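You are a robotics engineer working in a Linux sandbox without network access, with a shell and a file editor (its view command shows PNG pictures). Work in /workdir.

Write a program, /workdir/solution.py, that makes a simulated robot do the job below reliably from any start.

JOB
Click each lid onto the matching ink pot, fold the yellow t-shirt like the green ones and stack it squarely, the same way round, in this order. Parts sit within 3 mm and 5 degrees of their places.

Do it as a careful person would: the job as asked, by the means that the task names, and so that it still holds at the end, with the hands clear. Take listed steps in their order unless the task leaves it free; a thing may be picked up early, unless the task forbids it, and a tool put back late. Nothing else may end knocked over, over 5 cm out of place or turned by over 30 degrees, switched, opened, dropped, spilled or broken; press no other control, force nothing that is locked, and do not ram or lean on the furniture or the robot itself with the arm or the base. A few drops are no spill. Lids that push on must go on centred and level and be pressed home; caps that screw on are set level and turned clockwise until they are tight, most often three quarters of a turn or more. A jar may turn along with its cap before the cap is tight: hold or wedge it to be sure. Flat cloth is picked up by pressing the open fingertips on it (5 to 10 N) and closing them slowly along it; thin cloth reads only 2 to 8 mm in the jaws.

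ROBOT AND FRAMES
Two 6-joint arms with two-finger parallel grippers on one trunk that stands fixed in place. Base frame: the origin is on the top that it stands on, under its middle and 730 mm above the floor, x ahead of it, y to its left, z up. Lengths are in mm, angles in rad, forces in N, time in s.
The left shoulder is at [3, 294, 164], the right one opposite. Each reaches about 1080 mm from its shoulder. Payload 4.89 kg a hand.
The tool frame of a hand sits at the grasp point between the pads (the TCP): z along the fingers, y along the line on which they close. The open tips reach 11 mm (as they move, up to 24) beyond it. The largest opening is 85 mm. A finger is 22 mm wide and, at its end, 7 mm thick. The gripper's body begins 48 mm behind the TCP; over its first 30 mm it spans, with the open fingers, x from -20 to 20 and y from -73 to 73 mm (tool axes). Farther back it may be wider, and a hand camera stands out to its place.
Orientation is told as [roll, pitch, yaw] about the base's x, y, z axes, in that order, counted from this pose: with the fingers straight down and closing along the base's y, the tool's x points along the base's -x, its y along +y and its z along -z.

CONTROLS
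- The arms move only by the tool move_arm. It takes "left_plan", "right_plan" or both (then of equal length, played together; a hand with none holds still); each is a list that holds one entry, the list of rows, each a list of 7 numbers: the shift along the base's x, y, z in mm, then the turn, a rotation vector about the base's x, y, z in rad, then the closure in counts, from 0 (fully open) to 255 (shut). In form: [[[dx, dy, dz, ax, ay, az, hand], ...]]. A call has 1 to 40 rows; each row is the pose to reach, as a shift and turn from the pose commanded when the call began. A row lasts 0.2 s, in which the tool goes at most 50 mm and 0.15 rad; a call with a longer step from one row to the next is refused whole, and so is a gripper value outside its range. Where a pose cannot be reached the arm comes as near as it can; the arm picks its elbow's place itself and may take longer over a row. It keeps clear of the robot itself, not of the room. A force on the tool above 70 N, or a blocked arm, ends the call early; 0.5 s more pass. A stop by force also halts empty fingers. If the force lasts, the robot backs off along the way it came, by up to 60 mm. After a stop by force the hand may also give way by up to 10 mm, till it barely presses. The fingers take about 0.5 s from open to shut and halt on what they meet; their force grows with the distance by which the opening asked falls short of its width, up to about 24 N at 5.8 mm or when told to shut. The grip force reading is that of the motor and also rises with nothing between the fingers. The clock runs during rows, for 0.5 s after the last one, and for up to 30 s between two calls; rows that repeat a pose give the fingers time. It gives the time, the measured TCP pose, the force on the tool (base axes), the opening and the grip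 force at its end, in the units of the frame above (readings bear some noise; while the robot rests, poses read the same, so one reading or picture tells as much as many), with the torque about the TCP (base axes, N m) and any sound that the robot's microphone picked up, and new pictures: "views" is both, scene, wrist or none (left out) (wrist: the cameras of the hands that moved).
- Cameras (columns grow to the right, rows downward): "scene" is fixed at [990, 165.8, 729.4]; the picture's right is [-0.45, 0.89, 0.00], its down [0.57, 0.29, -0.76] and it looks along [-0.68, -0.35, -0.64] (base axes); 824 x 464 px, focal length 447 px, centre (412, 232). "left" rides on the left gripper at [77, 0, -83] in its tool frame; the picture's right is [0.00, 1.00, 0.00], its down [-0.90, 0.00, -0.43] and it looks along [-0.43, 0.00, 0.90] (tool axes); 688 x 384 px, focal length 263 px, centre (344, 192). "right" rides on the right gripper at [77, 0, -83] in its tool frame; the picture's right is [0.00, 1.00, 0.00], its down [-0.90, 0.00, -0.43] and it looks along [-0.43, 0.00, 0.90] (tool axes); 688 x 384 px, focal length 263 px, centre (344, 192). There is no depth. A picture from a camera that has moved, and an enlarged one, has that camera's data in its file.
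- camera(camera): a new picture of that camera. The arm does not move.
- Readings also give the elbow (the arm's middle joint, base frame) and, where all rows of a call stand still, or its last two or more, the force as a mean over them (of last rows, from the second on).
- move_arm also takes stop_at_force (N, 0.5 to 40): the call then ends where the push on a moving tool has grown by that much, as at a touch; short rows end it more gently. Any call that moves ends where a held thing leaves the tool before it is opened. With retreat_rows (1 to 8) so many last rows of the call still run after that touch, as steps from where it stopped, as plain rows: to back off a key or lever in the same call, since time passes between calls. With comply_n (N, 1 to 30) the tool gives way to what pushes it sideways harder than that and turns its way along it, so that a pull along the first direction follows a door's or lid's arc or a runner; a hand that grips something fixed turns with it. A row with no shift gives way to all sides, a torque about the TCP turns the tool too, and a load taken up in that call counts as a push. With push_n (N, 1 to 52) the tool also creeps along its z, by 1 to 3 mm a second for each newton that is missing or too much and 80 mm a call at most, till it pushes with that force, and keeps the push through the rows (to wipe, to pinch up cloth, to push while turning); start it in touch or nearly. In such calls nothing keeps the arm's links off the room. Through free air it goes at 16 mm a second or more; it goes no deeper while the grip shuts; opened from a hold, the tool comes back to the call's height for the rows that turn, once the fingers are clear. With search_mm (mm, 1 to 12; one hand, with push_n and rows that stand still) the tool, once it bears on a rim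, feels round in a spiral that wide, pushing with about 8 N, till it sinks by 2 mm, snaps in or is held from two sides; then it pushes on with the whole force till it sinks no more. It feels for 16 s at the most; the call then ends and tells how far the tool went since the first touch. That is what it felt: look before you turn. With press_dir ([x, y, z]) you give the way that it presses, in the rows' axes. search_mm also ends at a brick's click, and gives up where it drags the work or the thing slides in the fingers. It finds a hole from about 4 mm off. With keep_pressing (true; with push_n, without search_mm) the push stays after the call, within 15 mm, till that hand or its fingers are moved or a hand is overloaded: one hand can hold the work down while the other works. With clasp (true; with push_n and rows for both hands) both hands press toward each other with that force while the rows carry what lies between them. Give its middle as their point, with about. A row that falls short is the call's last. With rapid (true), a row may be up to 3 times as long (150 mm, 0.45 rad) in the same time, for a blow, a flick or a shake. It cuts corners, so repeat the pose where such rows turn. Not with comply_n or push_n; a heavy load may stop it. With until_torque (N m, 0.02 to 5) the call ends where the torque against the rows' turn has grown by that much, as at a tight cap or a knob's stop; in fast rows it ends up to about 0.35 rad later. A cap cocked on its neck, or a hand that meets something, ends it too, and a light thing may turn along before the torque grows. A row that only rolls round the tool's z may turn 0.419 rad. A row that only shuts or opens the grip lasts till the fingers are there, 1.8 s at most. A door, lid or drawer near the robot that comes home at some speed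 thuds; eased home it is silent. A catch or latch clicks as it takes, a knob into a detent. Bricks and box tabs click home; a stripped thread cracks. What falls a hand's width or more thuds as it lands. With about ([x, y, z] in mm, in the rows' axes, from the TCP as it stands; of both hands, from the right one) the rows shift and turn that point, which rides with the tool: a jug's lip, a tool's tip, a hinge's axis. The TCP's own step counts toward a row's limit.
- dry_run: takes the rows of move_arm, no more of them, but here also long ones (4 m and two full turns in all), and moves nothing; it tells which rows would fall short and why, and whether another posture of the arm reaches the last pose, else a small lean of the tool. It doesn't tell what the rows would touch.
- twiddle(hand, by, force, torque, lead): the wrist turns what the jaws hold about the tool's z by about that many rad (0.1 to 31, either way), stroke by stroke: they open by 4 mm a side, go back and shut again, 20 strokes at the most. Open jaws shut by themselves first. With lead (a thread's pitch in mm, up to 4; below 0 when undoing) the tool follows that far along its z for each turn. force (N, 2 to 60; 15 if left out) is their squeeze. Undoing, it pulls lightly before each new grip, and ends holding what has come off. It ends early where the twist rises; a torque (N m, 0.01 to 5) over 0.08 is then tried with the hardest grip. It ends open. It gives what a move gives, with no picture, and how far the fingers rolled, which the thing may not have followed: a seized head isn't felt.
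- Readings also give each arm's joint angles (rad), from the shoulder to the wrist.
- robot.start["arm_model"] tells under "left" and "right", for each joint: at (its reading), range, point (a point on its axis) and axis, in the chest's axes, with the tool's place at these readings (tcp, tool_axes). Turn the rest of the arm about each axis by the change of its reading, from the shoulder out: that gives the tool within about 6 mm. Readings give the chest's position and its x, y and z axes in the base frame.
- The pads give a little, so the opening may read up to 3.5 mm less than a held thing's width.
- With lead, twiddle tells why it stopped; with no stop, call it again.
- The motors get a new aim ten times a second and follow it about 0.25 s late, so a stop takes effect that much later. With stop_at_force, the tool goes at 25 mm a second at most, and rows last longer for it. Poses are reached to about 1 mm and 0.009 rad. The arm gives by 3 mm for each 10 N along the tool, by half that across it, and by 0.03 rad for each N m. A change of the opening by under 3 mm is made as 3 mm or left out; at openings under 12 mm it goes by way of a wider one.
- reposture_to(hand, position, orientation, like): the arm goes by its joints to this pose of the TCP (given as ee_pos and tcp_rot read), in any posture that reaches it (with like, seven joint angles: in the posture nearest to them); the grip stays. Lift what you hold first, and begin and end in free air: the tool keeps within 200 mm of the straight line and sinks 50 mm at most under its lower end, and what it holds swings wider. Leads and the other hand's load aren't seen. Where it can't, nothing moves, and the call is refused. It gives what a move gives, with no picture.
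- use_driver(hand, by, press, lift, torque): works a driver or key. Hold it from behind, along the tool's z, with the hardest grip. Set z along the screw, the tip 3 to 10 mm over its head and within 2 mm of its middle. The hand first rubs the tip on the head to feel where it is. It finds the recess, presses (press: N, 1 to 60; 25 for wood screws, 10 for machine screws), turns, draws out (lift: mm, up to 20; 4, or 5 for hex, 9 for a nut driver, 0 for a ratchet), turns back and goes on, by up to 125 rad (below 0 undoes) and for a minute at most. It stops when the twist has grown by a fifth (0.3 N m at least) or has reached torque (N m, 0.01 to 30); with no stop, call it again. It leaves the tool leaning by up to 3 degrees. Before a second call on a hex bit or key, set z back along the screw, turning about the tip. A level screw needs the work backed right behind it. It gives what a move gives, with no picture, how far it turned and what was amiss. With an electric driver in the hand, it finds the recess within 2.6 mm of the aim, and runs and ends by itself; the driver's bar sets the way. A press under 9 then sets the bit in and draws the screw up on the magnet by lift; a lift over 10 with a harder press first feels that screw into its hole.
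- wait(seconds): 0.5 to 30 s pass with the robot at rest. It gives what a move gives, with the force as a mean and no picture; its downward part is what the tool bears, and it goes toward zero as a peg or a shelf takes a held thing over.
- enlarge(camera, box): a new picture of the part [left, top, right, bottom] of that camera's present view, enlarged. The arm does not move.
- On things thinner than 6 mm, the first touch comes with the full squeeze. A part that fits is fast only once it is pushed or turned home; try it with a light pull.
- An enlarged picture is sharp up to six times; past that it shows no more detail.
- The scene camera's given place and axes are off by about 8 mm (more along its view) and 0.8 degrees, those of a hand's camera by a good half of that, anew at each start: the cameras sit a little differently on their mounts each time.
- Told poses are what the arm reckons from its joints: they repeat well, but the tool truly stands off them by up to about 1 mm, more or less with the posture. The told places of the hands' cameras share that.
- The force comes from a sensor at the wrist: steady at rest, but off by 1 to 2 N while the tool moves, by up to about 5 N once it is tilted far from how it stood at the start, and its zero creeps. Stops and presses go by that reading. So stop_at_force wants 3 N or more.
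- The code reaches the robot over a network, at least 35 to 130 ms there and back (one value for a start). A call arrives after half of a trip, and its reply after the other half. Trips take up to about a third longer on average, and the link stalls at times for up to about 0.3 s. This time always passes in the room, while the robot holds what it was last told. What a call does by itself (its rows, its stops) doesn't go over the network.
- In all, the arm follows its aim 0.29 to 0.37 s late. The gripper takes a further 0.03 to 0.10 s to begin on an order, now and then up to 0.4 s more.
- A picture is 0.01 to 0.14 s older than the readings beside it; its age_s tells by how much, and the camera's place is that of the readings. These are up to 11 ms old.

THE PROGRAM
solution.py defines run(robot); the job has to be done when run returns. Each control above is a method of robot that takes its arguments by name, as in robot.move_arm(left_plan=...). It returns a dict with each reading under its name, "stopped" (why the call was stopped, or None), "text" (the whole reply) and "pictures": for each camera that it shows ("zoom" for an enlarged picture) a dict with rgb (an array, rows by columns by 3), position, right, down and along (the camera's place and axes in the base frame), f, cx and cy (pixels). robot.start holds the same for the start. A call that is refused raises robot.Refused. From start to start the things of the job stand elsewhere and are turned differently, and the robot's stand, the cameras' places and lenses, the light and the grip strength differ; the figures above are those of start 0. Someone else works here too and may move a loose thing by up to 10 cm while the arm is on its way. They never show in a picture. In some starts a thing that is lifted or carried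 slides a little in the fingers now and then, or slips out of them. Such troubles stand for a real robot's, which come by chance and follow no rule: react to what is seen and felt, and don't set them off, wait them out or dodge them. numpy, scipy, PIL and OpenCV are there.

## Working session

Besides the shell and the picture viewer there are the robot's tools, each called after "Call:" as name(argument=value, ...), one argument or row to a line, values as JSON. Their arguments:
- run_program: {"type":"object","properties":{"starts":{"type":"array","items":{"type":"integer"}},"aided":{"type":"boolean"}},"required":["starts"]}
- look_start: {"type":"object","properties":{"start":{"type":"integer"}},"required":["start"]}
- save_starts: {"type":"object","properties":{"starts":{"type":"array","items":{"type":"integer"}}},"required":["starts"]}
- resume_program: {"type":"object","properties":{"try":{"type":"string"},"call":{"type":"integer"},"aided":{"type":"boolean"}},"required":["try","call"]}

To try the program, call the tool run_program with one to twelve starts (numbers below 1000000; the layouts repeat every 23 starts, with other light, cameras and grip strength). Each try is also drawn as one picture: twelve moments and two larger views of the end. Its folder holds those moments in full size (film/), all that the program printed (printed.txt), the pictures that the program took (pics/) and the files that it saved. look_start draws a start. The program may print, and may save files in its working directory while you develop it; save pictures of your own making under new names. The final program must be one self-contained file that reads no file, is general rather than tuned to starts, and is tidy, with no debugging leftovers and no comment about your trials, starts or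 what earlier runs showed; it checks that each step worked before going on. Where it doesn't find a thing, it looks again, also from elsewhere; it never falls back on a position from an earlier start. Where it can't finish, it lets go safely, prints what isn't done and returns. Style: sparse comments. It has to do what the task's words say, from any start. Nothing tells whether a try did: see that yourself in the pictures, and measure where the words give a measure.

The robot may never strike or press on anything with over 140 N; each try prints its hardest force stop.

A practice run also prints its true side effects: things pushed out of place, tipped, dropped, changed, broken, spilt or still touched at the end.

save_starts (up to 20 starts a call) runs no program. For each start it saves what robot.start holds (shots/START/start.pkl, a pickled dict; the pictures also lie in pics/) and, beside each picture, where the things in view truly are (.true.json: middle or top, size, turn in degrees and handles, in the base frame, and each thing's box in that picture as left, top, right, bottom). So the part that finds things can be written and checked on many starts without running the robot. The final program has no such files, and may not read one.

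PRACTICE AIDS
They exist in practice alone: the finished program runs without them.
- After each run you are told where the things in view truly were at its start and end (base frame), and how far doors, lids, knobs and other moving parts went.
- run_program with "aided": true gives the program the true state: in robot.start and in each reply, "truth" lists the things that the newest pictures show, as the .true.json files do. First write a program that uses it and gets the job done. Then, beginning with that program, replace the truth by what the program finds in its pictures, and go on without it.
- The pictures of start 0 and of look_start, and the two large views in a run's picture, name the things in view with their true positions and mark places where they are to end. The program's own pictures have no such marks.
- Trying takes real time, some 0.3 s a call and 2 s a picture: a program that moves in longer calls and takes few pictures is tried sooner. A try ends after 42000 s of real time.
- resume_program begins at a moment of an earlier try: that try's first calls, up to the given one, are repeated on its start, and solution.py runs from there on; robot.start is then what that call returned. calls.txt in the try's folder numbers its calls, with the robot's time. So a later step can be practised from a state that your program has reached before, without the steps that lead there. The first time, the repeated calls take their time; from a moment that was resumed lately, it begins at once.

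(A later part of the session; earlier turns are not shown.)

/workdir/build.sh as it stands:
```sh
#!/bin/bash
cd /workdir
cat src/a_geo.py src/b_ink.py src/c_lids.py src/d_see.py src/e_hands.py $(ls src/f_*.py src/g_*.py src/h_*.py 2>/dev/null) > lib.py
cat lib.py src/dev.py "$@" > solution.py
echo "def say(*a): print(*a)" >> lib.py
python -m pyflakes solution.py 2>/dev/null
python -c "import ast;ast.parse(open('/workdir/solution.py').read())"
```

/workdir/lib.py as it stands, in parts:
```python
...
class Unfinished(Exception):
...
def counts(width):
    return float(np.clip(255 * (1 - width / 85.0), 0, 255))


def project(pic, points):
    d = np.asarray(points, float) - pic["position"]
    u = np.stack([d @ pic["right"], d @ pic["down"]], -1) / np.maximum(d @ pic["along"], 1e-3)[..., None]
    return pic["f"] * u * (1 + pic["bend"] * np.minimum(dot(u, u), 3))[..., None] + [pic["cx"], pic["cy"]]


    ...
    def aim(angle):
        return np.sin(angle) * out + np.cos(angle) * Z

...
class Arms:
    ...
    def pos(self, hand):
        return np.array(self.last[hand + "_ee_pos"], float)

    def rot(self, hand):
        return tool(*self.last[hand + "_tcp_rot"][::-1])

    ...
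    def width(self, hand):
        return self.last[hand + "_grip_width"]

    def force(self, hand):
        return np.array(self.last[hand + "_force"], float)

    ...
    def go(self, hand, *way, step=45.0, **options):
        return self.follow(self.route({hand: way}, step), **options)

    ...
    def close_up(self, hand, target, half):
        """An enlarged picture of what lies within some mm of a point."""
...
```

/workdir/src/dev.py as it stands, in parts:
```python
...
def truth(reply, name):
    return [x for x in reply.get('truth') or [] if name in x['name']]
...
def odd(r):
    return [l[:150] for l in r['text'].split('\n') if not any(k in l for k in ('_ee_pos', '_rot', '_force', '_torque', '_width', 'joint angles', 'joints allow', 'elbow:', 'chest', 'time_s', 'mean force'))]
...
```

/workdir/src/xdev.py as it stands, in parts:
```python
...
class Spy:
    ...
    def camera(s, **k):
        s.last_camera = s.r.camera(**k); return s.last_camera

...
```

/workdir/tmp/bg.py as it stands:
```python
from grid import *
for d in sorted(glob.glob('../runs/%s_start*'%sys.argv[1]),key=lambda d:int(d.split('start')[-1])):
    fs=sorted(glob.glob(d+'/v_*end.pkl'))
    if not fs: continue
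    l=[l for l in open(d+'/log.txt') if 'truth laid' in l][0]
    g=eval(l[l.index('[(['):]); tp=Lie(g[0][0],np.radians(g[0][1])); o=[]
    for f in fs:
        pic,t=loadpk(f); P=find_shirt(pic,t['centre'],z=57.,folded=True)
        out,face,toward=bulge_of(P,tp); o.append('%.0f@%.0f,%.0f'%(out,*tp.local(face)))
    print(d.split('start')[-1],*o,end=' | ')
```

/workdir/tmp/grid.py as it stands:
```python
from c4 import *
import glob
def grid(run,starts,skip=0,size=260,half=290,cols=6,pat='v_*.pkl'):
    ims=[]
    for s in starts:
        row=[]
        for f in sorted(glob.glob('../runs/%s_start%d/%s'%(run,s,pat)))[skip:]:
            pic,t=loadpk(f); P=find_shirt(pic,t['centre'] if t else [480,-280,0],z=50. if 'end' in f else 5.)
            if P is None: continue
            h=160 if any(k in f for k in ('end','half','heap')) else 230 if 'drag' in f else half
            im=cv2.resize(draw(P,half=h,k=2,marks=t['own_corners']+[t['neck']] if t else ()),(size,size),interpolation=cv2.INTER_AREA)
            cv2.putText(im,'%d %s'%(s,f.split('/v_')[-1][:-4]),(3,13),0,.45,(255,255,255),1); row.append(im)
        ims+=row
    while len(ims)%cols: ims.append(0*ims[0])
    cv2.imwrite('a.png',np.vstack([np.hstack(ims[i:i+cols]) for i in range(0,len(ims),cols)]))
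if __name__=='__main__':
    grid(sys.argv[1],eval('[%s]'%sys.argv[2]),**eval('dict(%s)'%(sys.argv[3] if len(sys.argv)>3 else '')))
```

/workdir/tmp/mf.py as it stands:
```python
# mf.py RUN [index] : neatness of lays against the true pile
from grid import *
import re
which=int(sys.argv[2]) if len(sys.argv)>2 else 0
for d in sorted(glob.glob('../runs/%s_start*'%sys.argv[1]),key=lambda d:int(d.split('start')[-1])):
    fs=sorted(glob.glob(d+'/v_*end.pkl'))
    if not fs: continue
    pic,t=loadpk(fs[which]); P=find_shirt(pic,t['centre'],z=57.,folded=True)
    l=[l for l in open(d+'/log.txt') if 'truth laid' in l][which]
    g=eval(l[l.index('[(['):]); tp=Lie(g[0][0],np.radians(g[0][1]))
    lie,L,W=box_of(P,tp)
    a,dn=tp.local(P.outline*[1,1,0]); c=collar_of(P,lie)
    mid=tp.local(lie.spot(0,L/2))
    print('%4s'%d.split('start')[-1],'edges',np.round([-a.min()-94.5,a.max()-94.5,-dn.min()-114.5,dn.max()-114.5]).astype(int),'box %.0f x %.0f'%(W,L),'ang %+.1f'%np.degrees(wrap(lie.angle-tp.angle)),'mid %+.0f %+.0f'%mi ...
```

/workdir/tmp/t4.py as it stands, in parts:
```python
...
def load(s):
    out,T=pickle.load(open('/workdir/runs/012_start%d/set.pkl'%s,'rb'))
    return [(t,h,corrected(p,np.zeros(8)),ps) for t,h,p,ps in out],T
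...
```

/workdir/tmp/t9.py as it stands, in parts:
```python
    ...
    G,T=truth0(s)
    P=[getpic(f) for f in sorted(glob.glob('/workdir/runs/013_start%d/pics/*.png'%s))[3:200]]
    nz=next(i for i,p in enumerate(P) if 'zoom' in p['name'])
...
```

```bash
cd /workdir && cp -r src old/src_045 && cd tmp && python sm.py 045 | cut -c1-420; python mf.py 045 -1 | grep -v ^collar; python bg.py 045
```

```text
161 (292) B- 4.0 B- 7.6/7.2 spa448 dra223 3.6/2.8 B.0:10/3 4.0/3.2 4.0/2.4 bul4 st442x180 2.8/2.8 bu218x183 sh13,160 7.6/8.4 bu226x193 out12 sh2,16 bu224x190 out9 sh-2,-13 bu224x190 M0.14/0.18 sh-16,-155 bu225x189 (3149)
164 (307) B- 2.0 B- 8.0/4.0 spa446 dra260 3.6/3.6 B- 4.4/4.0 STOP: spa347 B- 4.0 B- 4.0/4.8 STOP: spa386 B- 3.6/3.6 spa490 STOP: STOP: B- 3.2 B- 3.2/2.8 STOP: spa364 B- 4.8/3.6 STOP: spa449 <run_path>.Unfinished: the shirt could not be spread out (3911)
165 (327) B- 7.6 B- 4.4/6.8 spa447 dra240 3.2/3.2 B.97:13/5 4.0/3.2 3.2/3.2 bul6 st434x185 3.2/2.8 bu217x193 sh-150,-7 sh-10,220 8.0/6.8 bu221x198 out12 sh0,-16 bu223x196 out13 sh1,-17 bu221x196 M0.56/0.67 sh3,-209 sh152,2 bu220x195 (3006)
168 (334) B- 2.9 B- 7.6/6.8 spa447 B.81:162/15 8.3/3.6 STOP: spa352 B- 3.6/8.3 STOP: spa467 B.9:127/14P 3.6/4.0 STOP: spa326 B.95:50/13 1.4/2.9 STOP: spa317 B.99:14/3P 3.2/2.9 STOP: spa310 B.98:10/20 2.9/3.6 STOP: spa291 B.0:10/3P 3.2/3.6 STOP: spa301 <run_path>.Unfinished: the shirt could not be spread out (3938)
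169 (311) B- 3.4 B- 8.7/8.4 spa447 dra257 4.2/2.3 B.99:144/4 for174 2.3/2.7 B.99:17/3 4.6/3.4 4.2/2.7 bul15 2.3 bul12 2.7 bul13 3.4 st433x187 2.7/2.7 bu214x201 sh-150,-5 sh-5,160 8.4/7.6 bu232x213 out10 sh1,-14 bu232x212 out7 sh1,-11 bu231x210 M0.75/0.83 sh4,-152 sh148,4 bu231x211 (3404)
170 (373) B- 6.9 B- 5.0/4.3 spa446 dra260 3.3/2.6 B.98:7/3 5.0/3.3 2.3/3.3 bul5 st436x182 2.6/2.3 bu217x185 sh-150,-9 sh-11,180 7.3/6.9 bu220x186 out8 sh0,-12 bu222x187 out9 sh1,-12 bu221x187 M0.21/0.26 sh8,-169 sh150,7 bu219x187 (3069)
171 (308) B- 6.7 B- 7.7/6.4 spa447 dra221 2.9/2.4 B.98:13/9 dra58 1.9/1.9 B.99:14/2 for61 3.5/2.9 B.0:7/3 3.2/2.9 3.2/3.5 bul19 1.9 bul5 st438x171 3.5/2.9 bu220x182 sh-5,220 7.7/6.4 bu231x176 out6 sh-1,-10 bu232x177 out5 M0.37/0.50 sh-0,-213 bu231x176 (3359)
172 (287) B- 3.2 B- 4.9/4.3 STOP: spa441 dra253 3.6/2.3 B.0:25/2 for80 2.3/2.9 B.99:15/6 3.6/2.3 2.9/2.9 bul1 st432x180 2.9/3.2 bu219x188 sh-2,140 7.6/6.5 bu218x197 out13 sh1,-17 bu223x195 out10 sh1,-14 bu221x192 M0.78/0.54 sh-0,-134 bu218x193 (2898)
173 (307) B- 3.5 B- 6.8/7.3 spa446 dra256 4.3/1.9 B.98:144/7 for179 3.2/2.4 B.99:7/4 2.7/3.5 B.99:13/4 4.1/3.5 6.5/3.2 bul2 st438x172 2.7/1.6 bu226x178 sh-8,160 8.1/7.6 bu226x178 out4 M0.19/0.44 sh6,-158 bu232x178 (3273)
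177 (566) B- 3.6 B- 3.6/7.9 spa447 dra252 4.3/2.9 B.96:10/4 for71 2.9/3.2 B.98:9/7 4.7/2.9 3.2/3.6 bul2 st442x190 3.6/5.0 bu214x198 7.9/8.3 bu222x197 out7 sh9,-7 bu220x199 out6 sh8,-7 bu221x197 M0.51/0.33 (3083)
181 (569) B- 4.0 B- 4.8/7.2 spa446 dra260 3.6/2.8 B.99:19/4 4.4/3.6 3.2/3.2 bul27 3.2 bul6 st422x171 3.6/3.2 bu214x179 sh9,200 8.4/3.6 bu226x186 out8 sh-2,-12 bu226x185 out5 M0.48/0.44 sh-12,-192 bu227x184 (3243)
183 (385) B- 7.6 B- 7.6/6.0 spa445 dra260 3.6/2.4 B.94:177/10 for175 2.4/2.9 B.99:37/10 dra108 3.1/3.1 B.99:17/6 for95 4.0/3.1 B.0:15/10 0.0/3.1 0.0/3.1 37.9/38.4 3.6/2.9 bul95 38.4 bul89 41.5 bul77 26.8 SLIP st431x234 B- 0.0/3.6 LOST B- 2.9 B- 31.9/6.8 LOST <run_path>.Unfinished: the yellow shirt was not found (3956)
 161 edges [ 1  3 -2  0] box 190 x 225 ang -2.0 mid +0 -3 true -0 +8 out 4 collar -6 top 80.0
 165 edges [13  7  2 -7] box 197 x 221 ang +0.2 mid -5 -7 true -7 +3 out 8 collar -12 top 75.0
 169 edges [21  4  9 -6] box 210 x 231 ang +2.1 mid -7 -8 true -5 +5 out 2 collar -4 top 80.0
 170 edges [ 3 -2 -1 -7] box 187 x 221 ang -0.6 mid -3 -4 true -1 +5 out 2 collar -4 top 75.0
 171 edges [ 1 -3  0  1] box 177 x 233 ang -5.0 mid -2 -3 true -2 +13 out 4 collar -16 top 84.0
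 172 edges [20 -9 -1 -5] box 193 x 220 ang +5.3 mid -13 -1 true -9 +6 out 7 collar 0 top 77.0
 173 edges [ 1 -5  1  2] box 178 x 228 ang -3.0 mid -3 -4 true -5 +5 out 1 collar -2 top 78.0
 177 edges [11  4 -3 -5] box 198 x 220 ang -2.4 mid -7 -4 true -5 +7 out 4 collar -8 top 75.0
 181 edges [ 5  6  1 -7] box 185 x 225 ang -5.7 mid +3 -8 true -1 +0 out 3 collar -14 top 79.0
161 11@-97,-90 11@-96,-86 6@-96,-85 | 165 13@104,-51 14@104,-51 12@102,-52 | 169 11@105,-20 7@-116,-59 6@-117,-57 | 170 10@97,-17 7@95,-24 7@94,-28 | 171 5@82,99 5@81,99 | 172 15@96,-43 11@90,-48 11@87,-47 | 173 4@90,-35 | 177 7@101,-60 6@98,-62 8@100,-60 | 181 7@103,-19 6@97,15 | 
```

```bash
cd /workdir && awk '/ table /{exit} {print}' runs/045_start177/log.txt | grep -n -A14 -m1 'lid blue' | sed 's/array//g' | cut -c1-210; echo; awk '/ table /{exit} {print}' runs/045_start181/log.txt | awk '/lid red/{f=1} /lid (blue|purple)/{if(f) exit} f' | sed 's/array//g' | cut -c1-210
```

```text
30:[314] lid blue black left [290.2 397.2  17.6] 7.7 0.15 err (([ -9. ,  36.5, 732.2]), 0)
31-[449] lid blue blue left [-116.5  369.6   44.9] 26.7 0.32 err (([-413.5,    8.2,  760. ]), 0)
32-[506] Traceback (most recent call last):
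33-  File "solution.py", line 2302, in attempt
34-    step(*args)
35-    ~~~~^^^^^^^
36-  File "solution.py", line 1012, in close
37-    grasp = self.approach(colour)
38-  File "solution.py", line 849, in approach
39-    raise Unfinished(f"the {colour} lid was not found")
40-<run_path>.Unfinished: the blue lid was not found
41-
42-[517] lid green green left [110.8 243.   17. ] 4.1 0.64 err (([-0.1,  0.4,  0.5]), 0)
43-[525] picked left [255.   28.6] 36.0 []
44-[537] seat green rim [ 1.1 -1.2  0.4] 1.9 1.0 lid [-0.8  0.3  1.1] [2.4 0.4] 0.63 err (([0.2, 0.1, 0.6]), 3) (([ 0.2, -0. , 14.8]), 0)

[199] lid red red right [353.9 211.7  17.8] 0.3 0.62 err (([-0. , -0.3,  1.3]), 0)
[207] picked right [15.  0.] 0.0 []
[210] lid red red right [359.5 206.8  19.6] 0.9 0.6 err (([-0.4, -0.2,  3.1]), 180)
[217] picked right [15.  0.] 35.2 []
[221] seat red rim [ 0.5  0.1 -0.3] 1.3 1.0 lid [-2.  -1.   6.3] [19.2  0.8] 0.56 err (([ 3. , -0.5, -5.1]), 180) (([ 1.6, -0.3, 14.3]), 0)
[227] touch (0, 0) 7.3 []
[235] rocked 5.3 []
[241] touch (0, 2) 6.1 []
[251] rocked 4.2 []
[257] touch (0, -2) 4.8 []
[265] rocked 4.3 []
[272] touch (2, 0) 4.5 []
[281] rocked 3.8 []
[288] touch (-2, 0) 3.6 []
[295] rocked 3.2 []
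[306] press right 8.594366926962348 28 [0.7 0.6 1.1] [-2.3 -2.  28.7] []
[309] press right 8.594366926962348 42 [1.9 1.3 0.7] [-1.5 -2.  39.9] []
[313] press right 8.594366926962348 52 [2.7 1.9 0.6] [-1.5 -0.5 53.3] []
[331] lid red red right [372.2 102.3  41.7] 8.5 0.51 err (([-1.1, -2.5, -4.7]), 180)
[342] press right 8.594366926962348 28 [1.1 1.5 1.4] [-2.  -1.8 29. ] []
[345] press right 8.594366926962348 42 [2.2 1.8 1. ] [-1.6 -0.1 40.2] []
[349] press right 8.594366926962348 52 [3.6 2.4 0.9] [-2.4 -0.6 51.4] []
[369] lid red red right [370.7 101.9  39.2] 7.8 0.51 err (([-1.8, -1.5, -7.3]), 180)
[380] press right 8.594366926962348 28 [2.2 1.3 3.5] [-1.9 -1.9 28.8] []
[384] press right 8.594366926962348 42 [3.4 2.1 3.3] [-2.2 -0.9 42.3] []
[387] press right 8.594366926962348 52 [4.  2.9 3.4] [-1.6 -1.3 51.5] []
[414] lid red red right [376.  105.3  47.3] 3.9 0.61 err (([ 0.6, -0.7,  0.8]), 180)
[427] press right 8.594366926962348 28 [ 1.   1.3 -4.8] [-2.2 -0.5 25.8] []
[431] press right 8.594366926962348 42 [ 2.3  2.1 -5. ] [-2.  -0.9 40.8] []
[434] press right 8.594366926962348 52 [ 3.4  3.2 -5.4] [-1.5 -1.2 52.1] []
[462] lid red red right [375.4 106.   38.2] 14.5 0.52 err (([-3.8, -1.6, -8.1]), 180)
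[462] Traceback (most recent call last):
  File "solution.py", line 2302, in attempt
    step(*args)
    ~~~~^^^^^^^
  File "solution.py", line 1022, in close
    if self.click(colour, top, hand):
       ~~~~~~~~~~^^^^^^^^^^^^^^^^^^^
  File "solution.py", line 1008, in click
    raise Unfinished(f"the {colour} lid has not clicked on")
<run_path>.Unfinished: the red lid has not clicked on
```

```bash
cd /workdir && head -30 runs/045_start177/log.txt | sed 's/array//g' | cut -c1-170; sed -n 1,400p runs/045_start177/calls.txt | awk 'NR%8==1' | head -12 | tr '\n' ';'; ls runs/045_start177/film runs/045_start177/pics | head -70 | tr '\n' ' '
```

```text
[85] study left 4 32 [1.1 4.1 6.5] [0.8 0.6] [214.4 215.3  35.9] [-35.8 -37.7  -0.1] 5
[133] study right 4 33 [-2.6 -1.8  7.9] [0.6 1.4] [214.7 215.   36.1] [-36.  -37.5  -0.2] 5
[141] lid black black right [296.7 304.8  17.6] 2.6 0.68 err (([ 0.5, -0. ,  1.1]), 0)
[145] lid black black right [296.5 305.1  17.1] 3.8 0.68 err (([0.6, 0.4, 0.6]), 0)
[150] picked right [ 0.  14.3] 0.0 []
[153] lid black black right [307.6 298.9  20.5] 22.9 0.13 err (([ 83.5, -20.1,   4.5]), 0)
[159] lid black black right [226.4 317.9  15.6] 2.8 0.66 err (([ 0.2, -0.2, -0.9]), 0)
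[162] lid black black right [226.8 317.5  17.9] 3.3 0.64 err (([ 1. , -0.7,  1.4]), 0)
[169] picked right [330.   28.6] 36.0 []
[175] seat black rim [-0.4  0.6 -1.1] 3.4 1.0 lid [-0.5  0.3  0.8] [2.7 0.1] 0.68 err (([0.7, 0.4, 0.3]), 1) (([-0.9,  0.7, 14. ]), 0)
[181] touch (0, 0) 1.8 []
[188] press right 8.594366926962348 28 [ 0.2  1.1 -3.1] [-5.7 -7.3 29.2] ['heard: snap']
[194] lid purple purple right [209.7 375.2  17.6] 1.6 0.66 err (([0.8, 0. , 1.1]), 0)
[200] picked right [345.  43.] 36.0 []
[205] seat purple rim [ 0.6  0.2 -1. ] 2.2 1.0 lid [1.5 0.1 0. ] [ 1.6 -1.6] 0.59 err (([0.3, 1. , 0.7]), 3) (([-0.2, -0.1, 13.9]), 0)
[212] touch (0, 0) 2.3 []
[218] rocked 1.8 []
[228] press right 8.594366926962348 28 [-0.1  0.7 -2.5] [-2.9 -5.3 27.2] ['heard: snap']
[234] lid red red right [ 51.8 159.7  15.5] 7.8 0.65 err (([-0.5, -0.6,  1.1]), 14)
[237] lid red red right [ 51.1 160.   16.4] 12.1 0.64 err (([-1. , -0.6,  2. ]), 14)
[246] picked right [15.  14.3] 0.0 ['heard: thud', 'stopped in row 4 (right hand): the held thing left the tool; the commanded pose is now the measured one']
[252] lid red red right [ 51.7 148.   18.4] 15.3 0.55 err (([-2.1,  1.3,  5.1]), 10)
[266] lid red red left [ 53.6 145.4  14.7] 10.4 0.62 err (([-0.7,  0. ,  1.2]), 10)
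[271] lid red red left [ 54.5 145.7  14.4] 10.2 0.63 err (([0. , 0.5, 1. ]), 10)
[278] picked left [225.   0.] 36.4 []
[283] seat red rim [ 1.2 -0.6 -0.5] 3.3 0.9 lid [-0.7  0.2 -0.7] [-1.8  0. ] 0.59 err (([ 0.7, -0.3,  0.7]), 1) (([ 0.1,  0.1, 14.3]), 0)
[289] touch (0, 0) 2.6 []
[296] rocked 1.9 []
[305] press left 8.594366926962348 28 [ 0.2  0.2 -2.9] [-2.3  2.7 27.6] ['heard: snap']
[314] lid blue black left [290.2 397.2  17.6] 7.7 0.15 err (([ -9. ,  36.5, 732.2]), 0)
1 4.7 s move_arm;9 28.4 s move_arm;17 45.8 s camera;25 65.6 s move_arm;33 73.5 s enlarge;41 80.0 s move_arm;49 89.3 s move_arm;57 104.0 s move_arm;65 112.8 s enlarge;73 124.7 s move_arm;81 135.1 s camera;89 144.5 s move_arm;runs/045_start177/film: 00_0s.png 01_64s.png 02_79s.png 03_113s.png 04_145s.png 05_195s.png 06_254s.png 07_362s.png 08_439s.png 09_544s.png 10_609s.png 11_614s.png  runs/045_start177/pics: 000_left.json 000_left.png 000_right.json 000_right.png 000_scene.json 000_scene.png 002_left.json 002_left.png 005_left.json 005_left.png 008_left.json 008_left.png 011_left.json 011_left.png 014_left.json 014_left.png 016_left.json 016_left.png 020_right.json 020_right.png 023_right.json 023_right.png 025_right.json 025_right.png 028_right.json 028_right.png 031_zoom.json 031_zoom.png 032_scene.json 032_scene.png 034_zoom.json 034_zoom.png 035_scene.json 035_scene.png 042_zoom.json 042_zoom.png 043_scene.json 043_scene.png 044_right.json 044_right.png 045_zoom.json 045_zoom.png 046_scene.json 046_scene.png 048_zoom.json 048_zoom.png 049_scene.json 049_scene.png 056_zoom.json 056_zoom.png 057_scene.json 057_scene.png 058_scene.json 058_scene.png 070_zoom.json 
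```

View /workdir/runs/045_start177/film.png

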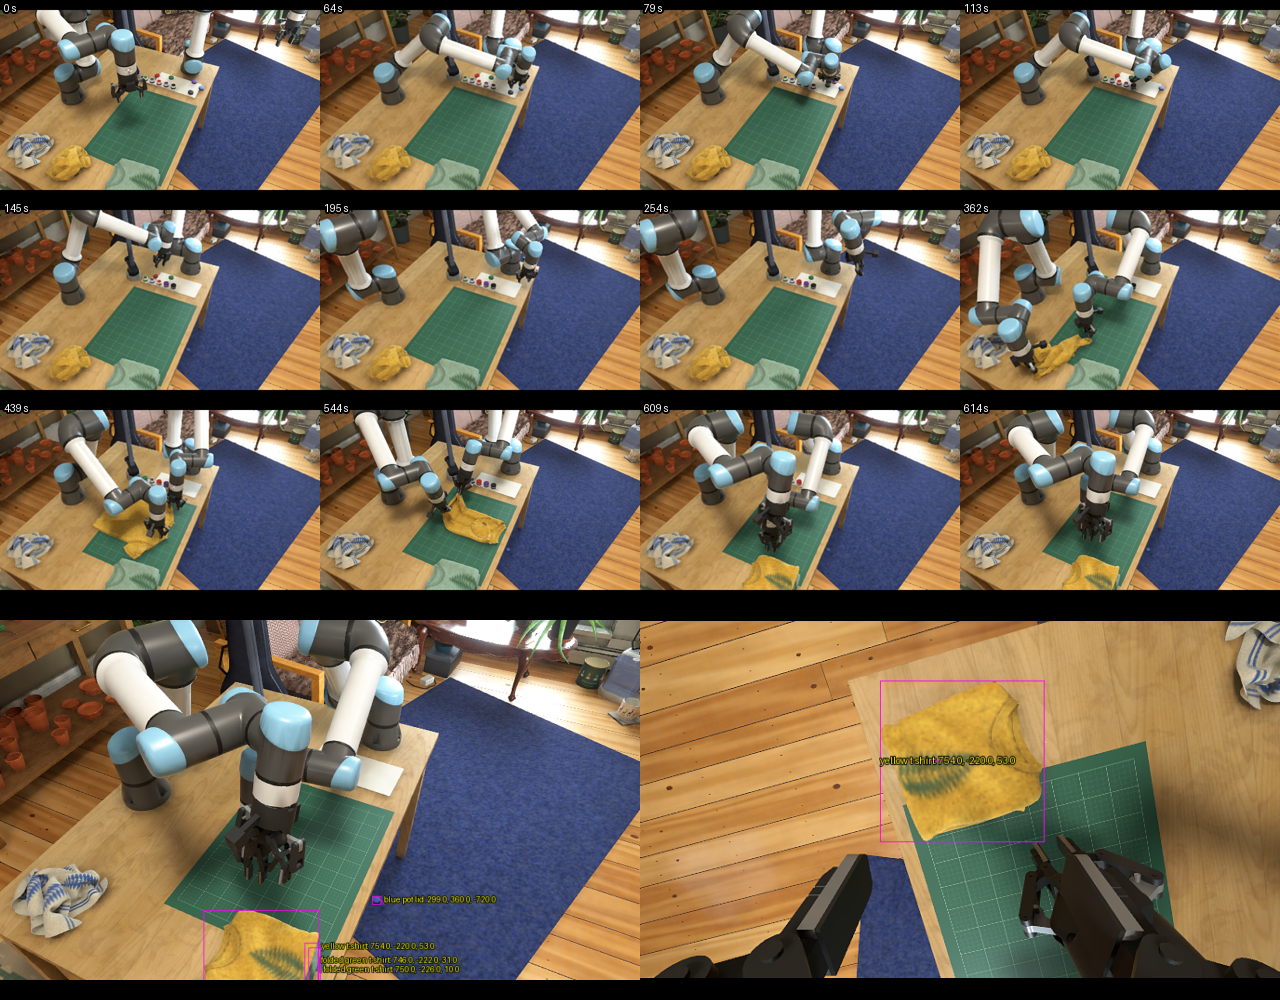

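```bash
cd /workdir/tmp && cat > sc.py <<'EOF'
# sc.py RUN_start x y z half first last [H]: crops of the scene pictures
import cv2,glob,sys,json,numpy as np
d='../runs/'+sys.argv[1]; p=np.array(list(map(float,sys.argv[2:5]))); half=float(sys.argv[5]); a,b=int(sys.argv[6]),int(sys.argv[7]); H=int(sys.argv[8]) if len(sys.argv)>8 else 200
cams=sys.argv[9] if len(sys.argv)>9 else 'scene'
ims=[]
for f in sorted(glob.glob(d+'/pics/*.png')):
    n=int(f.split('/')[-1][:3])
    if not a<=n<=b or f.split('_')[-1][:-4] not in cams: continue
    j=json.load(open(f[:-4]+'.json')); im=cv2.imread(f); v=p-j['position']; z=v@j['along']
    if z<20: continue
    u=np.array([j['cx']+j['f']*v@j['right']/z,j['cy']+j['f']*v@j['down']/z]); k=H/(2*half*j['f']/z)
    if not(0<u[0]<im.shape[1] and 0<u[1]<im.shape[0]): continue
    o=cv2.warpAffine(im,np.array([[k,0,H/2-k*u[0]],[0,k,H/2-k*u[1]]]),(H,H),flags=cv2.INTER_CUBIC)
    cv2.putText(o,f.split('/')[-1][:-4],(3,13),0,.45,(255,255,255),1); ims.append(o)
cols=min(1500//H,len(ims)); ims+=[0*ims[0]]*(-len(ims)%cols)
cv2.imwrite('a.png',np.vstack([np.hstack(ims[i:i+cols]) for i in range(0,len(ims),cols)]))
EOF
cat ../runs/045_start177/pics/032_scene.json | head -c 400; python sc.py 045_start177 270 340 10 170 0 75 185 scene,right; sed -n 28,60p ../runs/045_start177/calls.txt | tr '\n' ';'
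```

```text
{"position": [1185.3, -255.7, 986.0], "right": [0.3463, 0.9381, 0.0], "down": [0.665, -0.2455, -0.7054], "along": [-0.6617, 0.2443, -0.7089], "f": 565.4, "cx": 412.0, "cy": 232.0, "age_s": 0.058}28 67.2 s move_arm;29 68.8 s move_arm;30 70.3 s move_arm;31 71.8 s move_arm;32 73.0 s move_arm;33 73.5 s enlarge;34 73.8 s camera;35 73.8 s camera;36 75.4 s enlarge;37 76.5 s camera;38 78.5 s move_arm;39 78.6 s enlarge;40 78.9 s camera;41 80.0 s move_arm;42 81.6 s move_arm;43 83.5 s move_arm;44 85.0 s move_arm;45 87.6 s move_arm;46 87.6 s enlarge;47 88.1 s camera;48 88.1 s camera;49 89.3 s move_arm;50 90.6 s move_arm;51 92.9 s move_arm;52 94.4 s move_arm;53 95.9 s move_arm;54 97.9 s move_arm;55 99.8 s move_arm;56 101.3 s move_arm;57 104.0 s move_arm;58 104.0 s enlarge;59 104.5 s camera;60 105.6 s move_arm;
```

View /workdir/tmp/a.png

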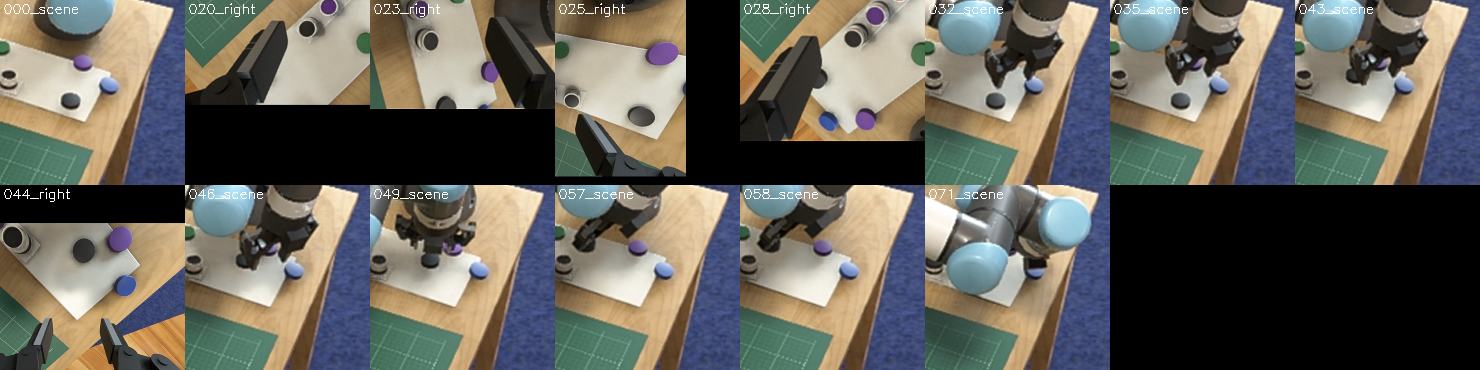

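```bash
cd /workdir/tmp && python sc.py 045_start177 270 360 20 130 69 100 240 scene,zoom; sed -n 70,84p ../runs/045_start177/calls.txt | tr '\n' ';'
```

```text
70 117.7 s move_arm;71 121.6 s move_arm;72 123.5 s move_arm;73 124.7 s move_arm;74 126.7 s move_arm;75 127.7 s move_arm;76 129.6 s move_arm;77 131.5 s move_arm;78 133.0 s move_arm;79 134.6 s move_arm;80 134.7 s enlarge;81 135.1 s camera;82 136.7 s move_arm;83 136.8 s enlarge;84 137.2 s camera;
```

View /workdir/tmp/a.png

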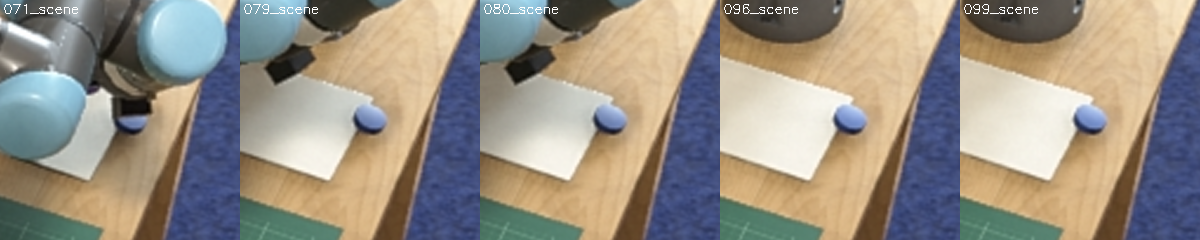

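```bash
cd /workdir/tmp && python sc.py 045_start177 220 320 20 200 100 150 210 scene,left; sed -n 100,146p ../runs/045_start177/calls.txt | sed 's/move_arm/m/' | tr '\n' ';'
```

```text
100 165.5 s camera;101 166.6 s m;102 168.2 s m;103 170.1 s m;104 171.6 s m;105 173.0 s m;106 173.0 s enlarge;107 173.4 s camera;108 173.5 s camera;109 174.6 s m;110 175.9 s m;111 178.1 s m;112 181.9 s m;113 183.9 s m;114 185.2 s m;115 187.1 s m;116 189.0 s m;117 190.5 s m;118 195.1 s m;119 195.1 s enlarge;120 195.5 s camera;121 195.6 s camera;122 198.3 s m;123 198.3 s camera;124 204.0 s m;125 204.0 s camera;126 208.1 s m;127 208.1 s camera;128 212.6 s m;129 212.7 s camera;130 219.6 s m;131 219.6 s camera;132 224.6 s m;133 224.7 s camera;134 229.1 s m;135 229.1 s camera;136 233.2 s m;137 233.2 s camera;138 237.1 s m;139 237.2 s camera;140 239.6 s enlarge;141 240.7 s camera;142 244.0 s m;143 244.1 s camera;144 249.5 s m;145 249.6 s camera;146 254.4 s m;
```

View /workdir/tmp/a.png

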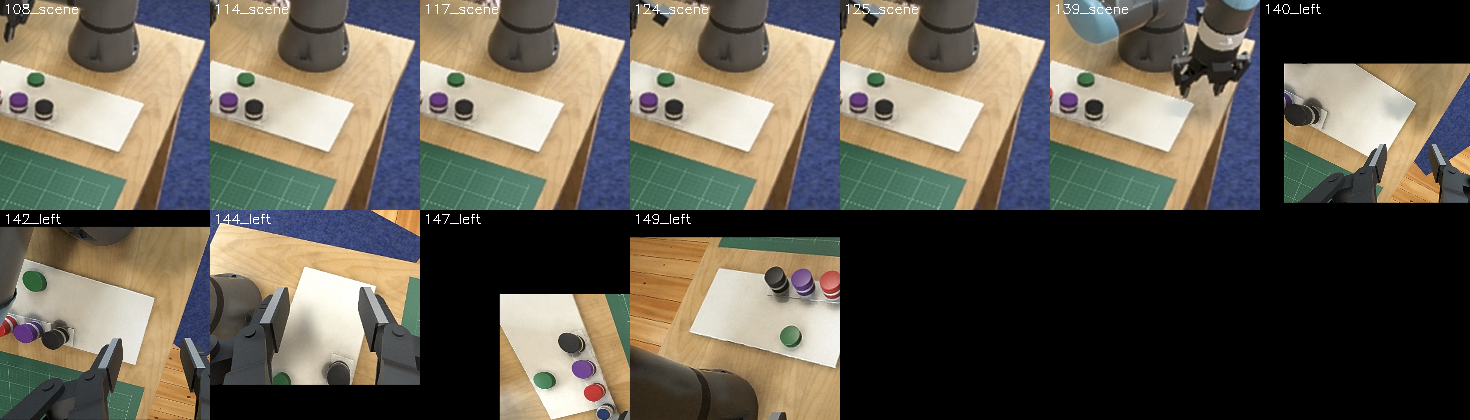

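```bash
cd /workdir/tmp && python sc.py 045_start177 160 240 20 230 99 108 480 scene; cp a.png b.png; python sc.py 045_start177 52 155 12 45 94 113 240 zoom; python - <<'EOF'
import cv2,numpy as np
a=cv2.imread('a.png'); b=cv2.imread('b.png')
w=max(a.shape[1],b.shape[1]); P=lambda x:np.pad(x,((0,0),(0,w-x.shape[1]),(0,0)))
cv2.imwrite('a.png',np.vstack([P(b),P(a)]))
EOF
```

```text
(no output)
```

View /workdir/tmp/a.png

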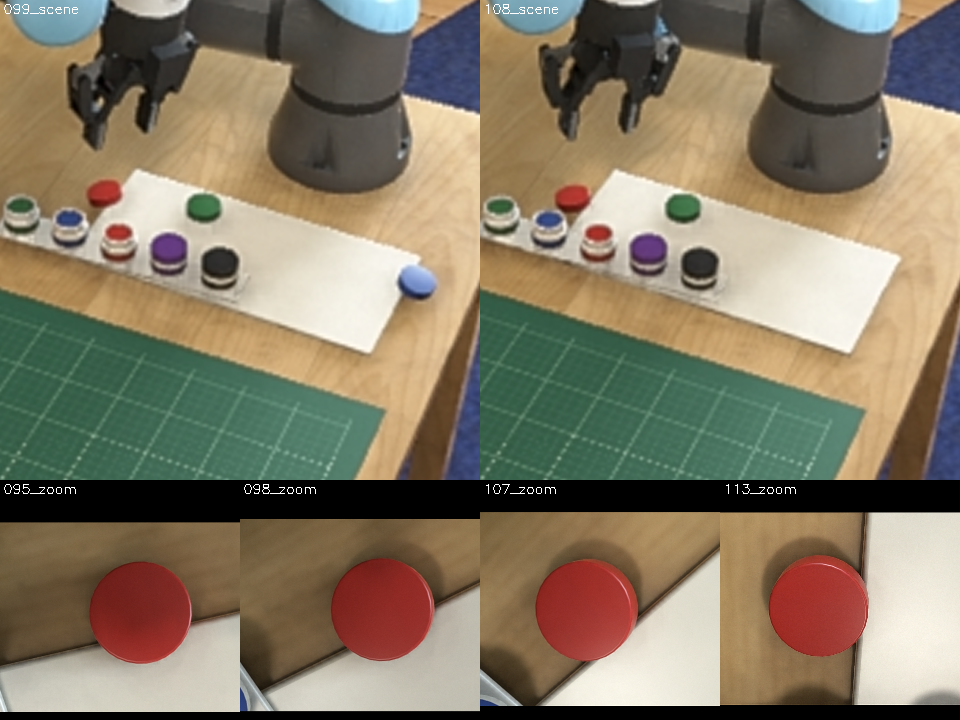

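```bash
cd /workdir && sed -n 84,92p runs/045_start177/calls.txt | tr '\n' ';'; echo; awk '/ table /{exit} {print}' runs/045_start181/log.txt | head -16 | sed 's/array//g' | cut -c1-120 | tail -4; grep -n enlarge runs/045_start181/calls.txt | head -9 | cut -d: -f2 | tr '\n' ';'
cat > src/x13.py <<'EOF'

def run(robot):
    A = Arms(Spy(robot))
    def st(tag):
        r = robot.camera(camera='scene')
        print(tag, A.pos('right'), A.width('right'), A.force('right'), odd(A.last)[:2], [(t['name'][:3], t['centre'], t['tilt']) for t in r['truth'] if t['name'][:5] in ('red p', 'blue ', 'inkin')])
    st('start')
    if A.width('right') > 45:
        A.go('right', (None, None, 255)); st('shut')
    A.grip['right'] = 255
    for z in (3, 8, 20):
        A.go('right', (A.aim['right'][0] + z * Z,)); st('up')
EOF
./build.sh src/xdev.py src/x13.py
```

```text
84 137.2 s camera;85 138.3 s move_arm;86 139.9 s move_arm;87 141.8 s move_arm;88 143.0 s move_arm;89 144.5 s move_arm;90 146.2 s move_arm;91 146.2 s enlarge;92 146.6 s camera;
[187] touch (0, 0) 1.4 []
[194] press right 8.594366926962348 28 [ 0.2 -0.1 -2.3] [-6.2 -4.8 27.2] ['heard: snap']
[199] lid red red right [353.9 211.7  17.8] 0.3 0.62 err (([-0. , -0.3,  1.3]), 0)
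[207] picked right [15.  0.] 0.0 []
20 54.9 s enlarge;23 57.3 s enlarge;26 60.8 s enlarge;33 69.5 s enlarge;45 85.6 s enlarge;52 93.9 s enlarge;64 110.1 s enlarge;71 118.6 s enlarge;78 127.2 s enlarge;
```

Call:
resume_program(
  try="045_start177",
  call=87,
  aided=true,
)

```text
start 177: the program ran to its end; ended at 145 s after 7 calls; force stops 0; side effects: ink lid blue on the floor; picture: runs/046_start177/film.png
truly, at the start (base frame, mm): ink pot strip middle [143.0, 140.0, 21.0], turned -44.0 degrees; green pot lid middle [111.0, 244.0, 11.0], turned 133.0 degrees; blue pot lid middle [283.0, 392.0, 9.0], turned -90.0 degrees; red pot lid middle [53.0, 160.0, 9.0], turned -131.0 degrees; purple pot lid middle [209.0, 375.0, 11.0], turned -48.0 degrees; black pot lid middle [296.0, 305.0, 11.0], turned 112.0 degrees; yellow t-shirt middle [550.0, -485.0, 33.0], its own corners (two of the hem, then the upper outer ends) [[514.0, -519.0, 1.0], [547.0, -463.0, 1.0], [575.0, -402.0, 1.0], [553.0, -560.0, 1.0]], the middle of its top edge [568.0, -446.0, 40.0], 18% lying open; folded green t-shirt middle [744.0, -221.0, 31.0], turned 142.0 degrees; folded green t-shirt middle [750.0, -226.0, 10.0], turned 139.0 degrees
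truly, at the end (base frame, mm): ink pot strip middle [144.0, 140.0, 21.0], turned -43.0 degrees; green pot lid middle [111.0, 243.0, 11.0], turned 133.0 degrees; blue pot lid middle [299.0, 360.0, -720.0], turned -31.0 degrees; red pot lid middle [56.0, 145.0, 8.0], turned -106.0 degrees; purple pot lid middle [180.0, 178.0, 33.0], turned -5.0 degrees; black pot lid middle [216.0, 215.0, 33.0], turned 170.0 degrees; yellow t-shirt middle [550.0, -485.0, 33.0], its own corners (two of the hem, then the upper outer ends) [[514.0, -519.0, 1.0], [547.0, -463.0, 1.0], [575.0, -402.0, 1.0], [553.0, -560.0, 1.0]], the middle of its top edge [568.0, -446.0, 40.0], 18% lying open; inking mat middle [186.0, 256.0, 3.0], turned 133.0 degrees
start [ 48.3 165.3  39.2] 4.7 [-7.8  5.9 19.1] [] [('blu', [378.0, 474.0, -560.0], 39), ('red', [54.0, 148.0, 8.0], 10), ('ink', [186.0, 256.0, 1.0], 1)]
up [ 48.8 164.8  40. ] 0.0 [-6.3  6.4 11.5] ['heard: thud'] [('blu', [299.0, 360.0, -720.0], 0), ('red', [55.0, 147.0, 8.0], 10), ('ink', [186.0, 256.0, 2.0], 0)]
up [ 50.  161.2  41.7] 0.0 [-0.3 -0.2 -0.6] ['stopped in row 1 (right hand): the held thing left the tool; the commanded pose is now the measured one'] [('blu', [299.0, 360.0, -720.0], 0), ('red', [56.0, 145.0, 8.0], 10), ('ink', [186.0, 256.0, 3.0], 0)]
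up [ 50.1 161.   61.8] 0.0 [-0.4  0.1 -1. ] [] [('blu', [299.0, 360.0, -720.0], 0), ('red', [56.0, 145.0, 8.0], 10), ('ink', [186.0, 256.0, 3.0], 0)]
```

```bash
cd /workdir && cat > src/x13.py <<'EOF'

def run(robot):
    A = Arms(Spy(robot))
    def st(tag):
        r = robot.camera(camera='scene')
        print(tag, A.pos('right'), A.width('right'), A.force('right'), odd(A.last)[:2], [(t['name'][:3], t['centre'], t['tilt']) for t in r['truth'] if t['name'][:5] in ('red p', 'inkin')])
        return r
    r = st('start')
    print(A.rot('right').T * 10, truth(r, 'red pot')[0])
    A.close_up('right', A.pos('right') + 20 * A.rot('right')[:, 2], 35)
    for w in (44, 38, 33, 0):
        A.go('right', (None, None, counts(w))); st('shut')
    A.go('right', (A.aim['right'][0] + 30 * Z,)); st('up')
EOF
./build.sh src/xdev.py src/x13.py
```

```text
(no output)
```

Call:
resume_program(
  try="045_start177",
  call=86,
  aided=true,
)

```text
start 177: the program ran to its end; ended at 147 s after 12 calls; force stops 0; side effects: ink lid red is still touched; picture: runs/047_start177/film.png
truly, at the start (base frame, mm): ink pot strip middle [143.0, 140.0, 21.0], turned -44.0 degrees; green pot lid middle [111.0, 244.0, 11.0], turned 133.0 degrees; blue pot lid middle [283.0, 392.0, 9.0], turned -90.0 degrees; red pot lid middle [53.0, 160.0, 9.0], turned -131.0 degrees; purple pot lid middle [209.0, 375.0, 11.0], turned -48.0 degrees; black pot lid middle [296.0, 305.0, 11.0], turned 112.0 degrees; yellow t-shirt middle [550.0, -485.0, 33.0], its own corners (two of the hem, then the upper outer ends) [[514.0, -519.0, 1.0], [547.0, -463.0, 1.0], [575.0, -402.0, 1.0], [553.0, -560.0, 1.0]], the middle of its top edge [568.0, -446.0, 40.0], 18% lying open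; folded green t-shirt middle [744.0, -221.0, 31.0], turned 142.0 degrees; folded green t-shirt middle [750.0, -226.0, 10.0], turned 139.0 degrees
truly, at the end (base frame, mm): ink pot strip middle [143.0, 141.0, 21.0], turned -44.0 degrees; green pot lid middle [111.0, 244.0, 11.0], turned 133.0 degrees; blue pot lid middle [283.0, 393.0, 9.0], turned -91.0 degrees; red pot lid middle [51.0, 157.0, 44.0], turned -161.0 degrees; purple pot lid middle [179.0, 178.0, 33.0], turned -5.0 degrees; black pot lid middle [215.0, 216.0, 33.0], turned 170.0 degrees; yellow t-shirt middle [550.0, -485.0, 33.0], its own corners (two of the hem, then the upper outer ends) [[514.0, -519.0, 1.0], [547.0, -463.0, 1.0], [575.0, -402.0, 1.0], [553.0, -560.0, 1.0]], the middle of its top edge [568.0, -446.0, 40.0], 18% lying open; inking mat middle [186.0, 257.0, 3.0], turned 133.0 degrees
start [ 50.1 161.5  32. ] 52.6 [-0.7 -1.4  2.2] [] [('red', [53.0, 160.0, 9.0], 14), ('ink', [185.0, 257.0, 3.0], 0)]
[[-9.7 -2.3  1.2]
 [-2.5  9.6 -1.6]
 [-0.8 -1.8 -9.8]] {'name': 'red pot lid', 'centre': [53.0, 160.0, 9.0], 'size': [36.0, 36.0, 10.0], 'yaw': -131.0, 'tilt': 14, 'foot_top_z': [0.0, 19.0]}
shut [ 50.5 162.3  32.8] 45.4 [-1.5  1.   2.2] [] [('red', [53.0, 160.0, 9.0], 14), ('ink', [185.0, 257.0, 3.0], 0)]
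shut [ 50.3 162.1  33. ] 38.5 [-0.5  2.3  3.1] [] [('red', [53.0, 160.0, 9.0], 14), ('ink', [185.0, 257.0, 3.0], 0)]
shut [ 51.3 160.3  33.5] 33.1 [-0.1 -0.2 -0.3] ['stopped in row 1 (right hand): the held thing left the tool; the commanded pose is now the measured one'] [('red', [52.0, 155.0, 11.0], 19), ('ink', [186.0, 257.0, 3.0], 0)]
shut [ 52.3 159.3  38.1] 19.4 [ 1.8 -7.5 12.9] [] [('red', [53.0, 152.0, 17.0], 49), ('ink', [186.0, 257.0, 3.0], 0)]
up [ 51.1 160.6  63.8] 10.4 [-0.2  0.  -1.2] [] [('red', [51.0, 157.0, 44.0], 83), ('ink', [186.0, 257.0, 3.0], 0)]
```

Call:
resume_program(
  try="045_start181",
  call=67,
  aided=true,
)

```text
start 181: the program ran to its end; ended at 120 s after 12 calls; force stops 0; side effects: none; picture: runs/048_start181/film.png
truly, at the start (base frame, mm): ink pot strip middle [368.0, 100.0, 21.0], turned -78.0 degrees; green pot lid middle [415.0, 198.0, 11.0], turned 77.0 degrees; blue pot lid middle [532.0, 72.0, 11.0], turned -92.0 degrees; red pot lid middle [354.0, 212.0, 11.0], turned 77.0 degrees; purple pot lid middle [538.0, 169.0, 11.0], turned 77.0 degrees; black pot lid middle [592.0, 151.0, 11.0], turned -76.0 degrees; yellow t-shirt middle [197.0, -632.0, 33.0], its own corners (two of the hem, then the upper outer ends) [[157.0, -602.0, 1.0], [218.0, -625.0, 1.0], [283.0, -642.0, 1.0], [124.0, -648.0, 1.0]], the middle of its top edge [239.0, -642.0, 40.0], 19% lying open; folded green t-shirt middle [513.0, -621.0, 31.0], turned 87.0 degrees; inking mat middle [467.0, 143.0, 3.0], turned 77.0 degrees; folded green t-shirt middle [515.0, -621.0, 10.0], turned 85.0 degrees
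truly, at the end (base frame, mm): ink pot strip middle [368.0, 101.0, 21.0], turned -78.0 degrees; green pot lid middle [415.0, 198.0, 11.0], turned 77.0 degrees; blue pot lid middle [532.0, 72.0, 11.0], turned -92.0 degrees; red pot lid middle [356.0, 175.0, 24.0], turned -8.0 degrees; purple pot lid middle [419.0, 112.0, 33.0], turned 74.0 degrees; black pot lid middle [470.0, 122.0, 33.0], turned -80.0 degrees; yellow t-shirt middle [197.0, -632.0, 33.0], its own corners (two of the hem, then the upper outer ends) [[157.0, -602.0, 1.0], [218.0, -625.0, 1.0], [283.0, -642.0, 1.0], [124.0, -648.0, 1.0]], the middle of its top edge [239.0, -642.0, 40.0], 19% lying open; inking mat middle [467.0, 143.0, 3.0], turned 77.0 degrees
start [352.8 211.7  31.2] 52.4 [-1.   0.8  2.8] [] [('red', [355.0, 158.0, 11.0], 0), ('ink', [467.0, 143.0, 3.0], 0)]
[[ -9.7  -2.6   0. ]
 [ -2.6   9.7  -0. ]
 [ -0.   -0.  -10. ]] {'name': 'red pot lid', 'centre': [355.0, 158.0, 11.0], 'size': [36.0, 36.0, 10.0], 'yaw': 71.0, 'tilt': 0, 'foot_top_z': [6.0, 16.0]}
shut [354.  210.7  32.3] 44.8 [0.2 0.3 5.2] [] [('red', [355.0, 160.0, 16.0], 15), ('ink', [467.0, 143.0, 3.0], 0)]
shut [354.  211.5  32.6] 38.0 [1.8 2.  3.8] [] [('red', [355.0, 166.0, 21.0], 40), ('ink', [467.0, 143.0, 3.0], 0)]
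shut [353.2 211.1  30.5] 32.8 [-0.4  0.6  0.1] [] [('red', [354.0, 175.0, 24.0], 88), ('ink', [467.0, 143.0, 3.0], 0)]
shut [353.3 211.1  30.6] 0.0 [0.2 0.3 0.1] [] [('red', [356.0, 175.0, 24.0], 90), ('ink', [467.0, 143.0, 3.0], 0)]
up [353.  210.6  60. ] 0.0 [-0.4  1.  -0.1] [] [('red', [356.0, 175.0, 24.0], 90), ('ink', [467.0, 143.0, 3.0], 0)]
```

```bash
cd /workdir/tmp && ls ../runs/045_start181/pics | grep zoom.png | head -14 | tr '\n' ' '; python - <<'EOF'
import cv2,glob,numpy as np
fs=sorted(glob.glob('../runs/045_start181/pics/*zoom.png'))[6:10]+glob.glob('../runs/047_start177/pics/*zoom.png')[-1:]+sorted(glob.glob('../runs/048_start181/pics/*zoom.png'))[-1:]
ims=[cv2.resize(cv2.imread(f),(430,240),interpolation=cv2.INTER_AREA) for f in fs]
cv2.imwrite('a.png',np.vstack([np.hstack(ims[:3]),np.hstack(ims[3:])]))
EOF
sed -n 92,108p ../src/c_lids.py
```

```text
026_zoom.png 029_zoom.png 032_zoom.png 040_zoom.png 055_zoom.png 063_zoom.png 077_zoom.png 085_zoom.png 093_zoom.png 133_zoom.png 147_zoom.png 161_zoom.png 175_zoom.png 179_zoom.png         for distance, slant, side in ((330, 0.2, 0), (330, 0.45, 2), (450, 0.45, -2)):
            middle = self.pots[self.order[2]]
            hand = self.arms.view(middle, distance, hands, slant, side)
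            if not hand:
                continue
            pic = self.arms.picture(hand)
            rounds = [(self.order.index(f[1]), on_plane(pic, project(pic, f[2]), middle[2] + 2 * (f[0] == "lid")))
                      for f in find_rounds(pic, middle, (280, 280)) if (f[0] == "lid") == (f[1] in self.closed)]
            lines = [(p - i * (q - p) / (j - i), (q - p) / (j - i)) for i, p in rounds for j, q in rounds
                     if i < j and abs(norm(q - p) / (j - i) - PITCH) < 3]
            support = [len({k for k, p in rounds if norm(first + k * step - p) < 5}) for first, step in lines]
            if support and max(support) >= 3:
                first, step = lines[int(np.argmax(support))]
                self.pots = {colour: at(first + k * step, middle[2]) for k, colour in enumerate(self.order)}
                return

    def measure_lid(self, hand, colour, guess, heights=()):
```

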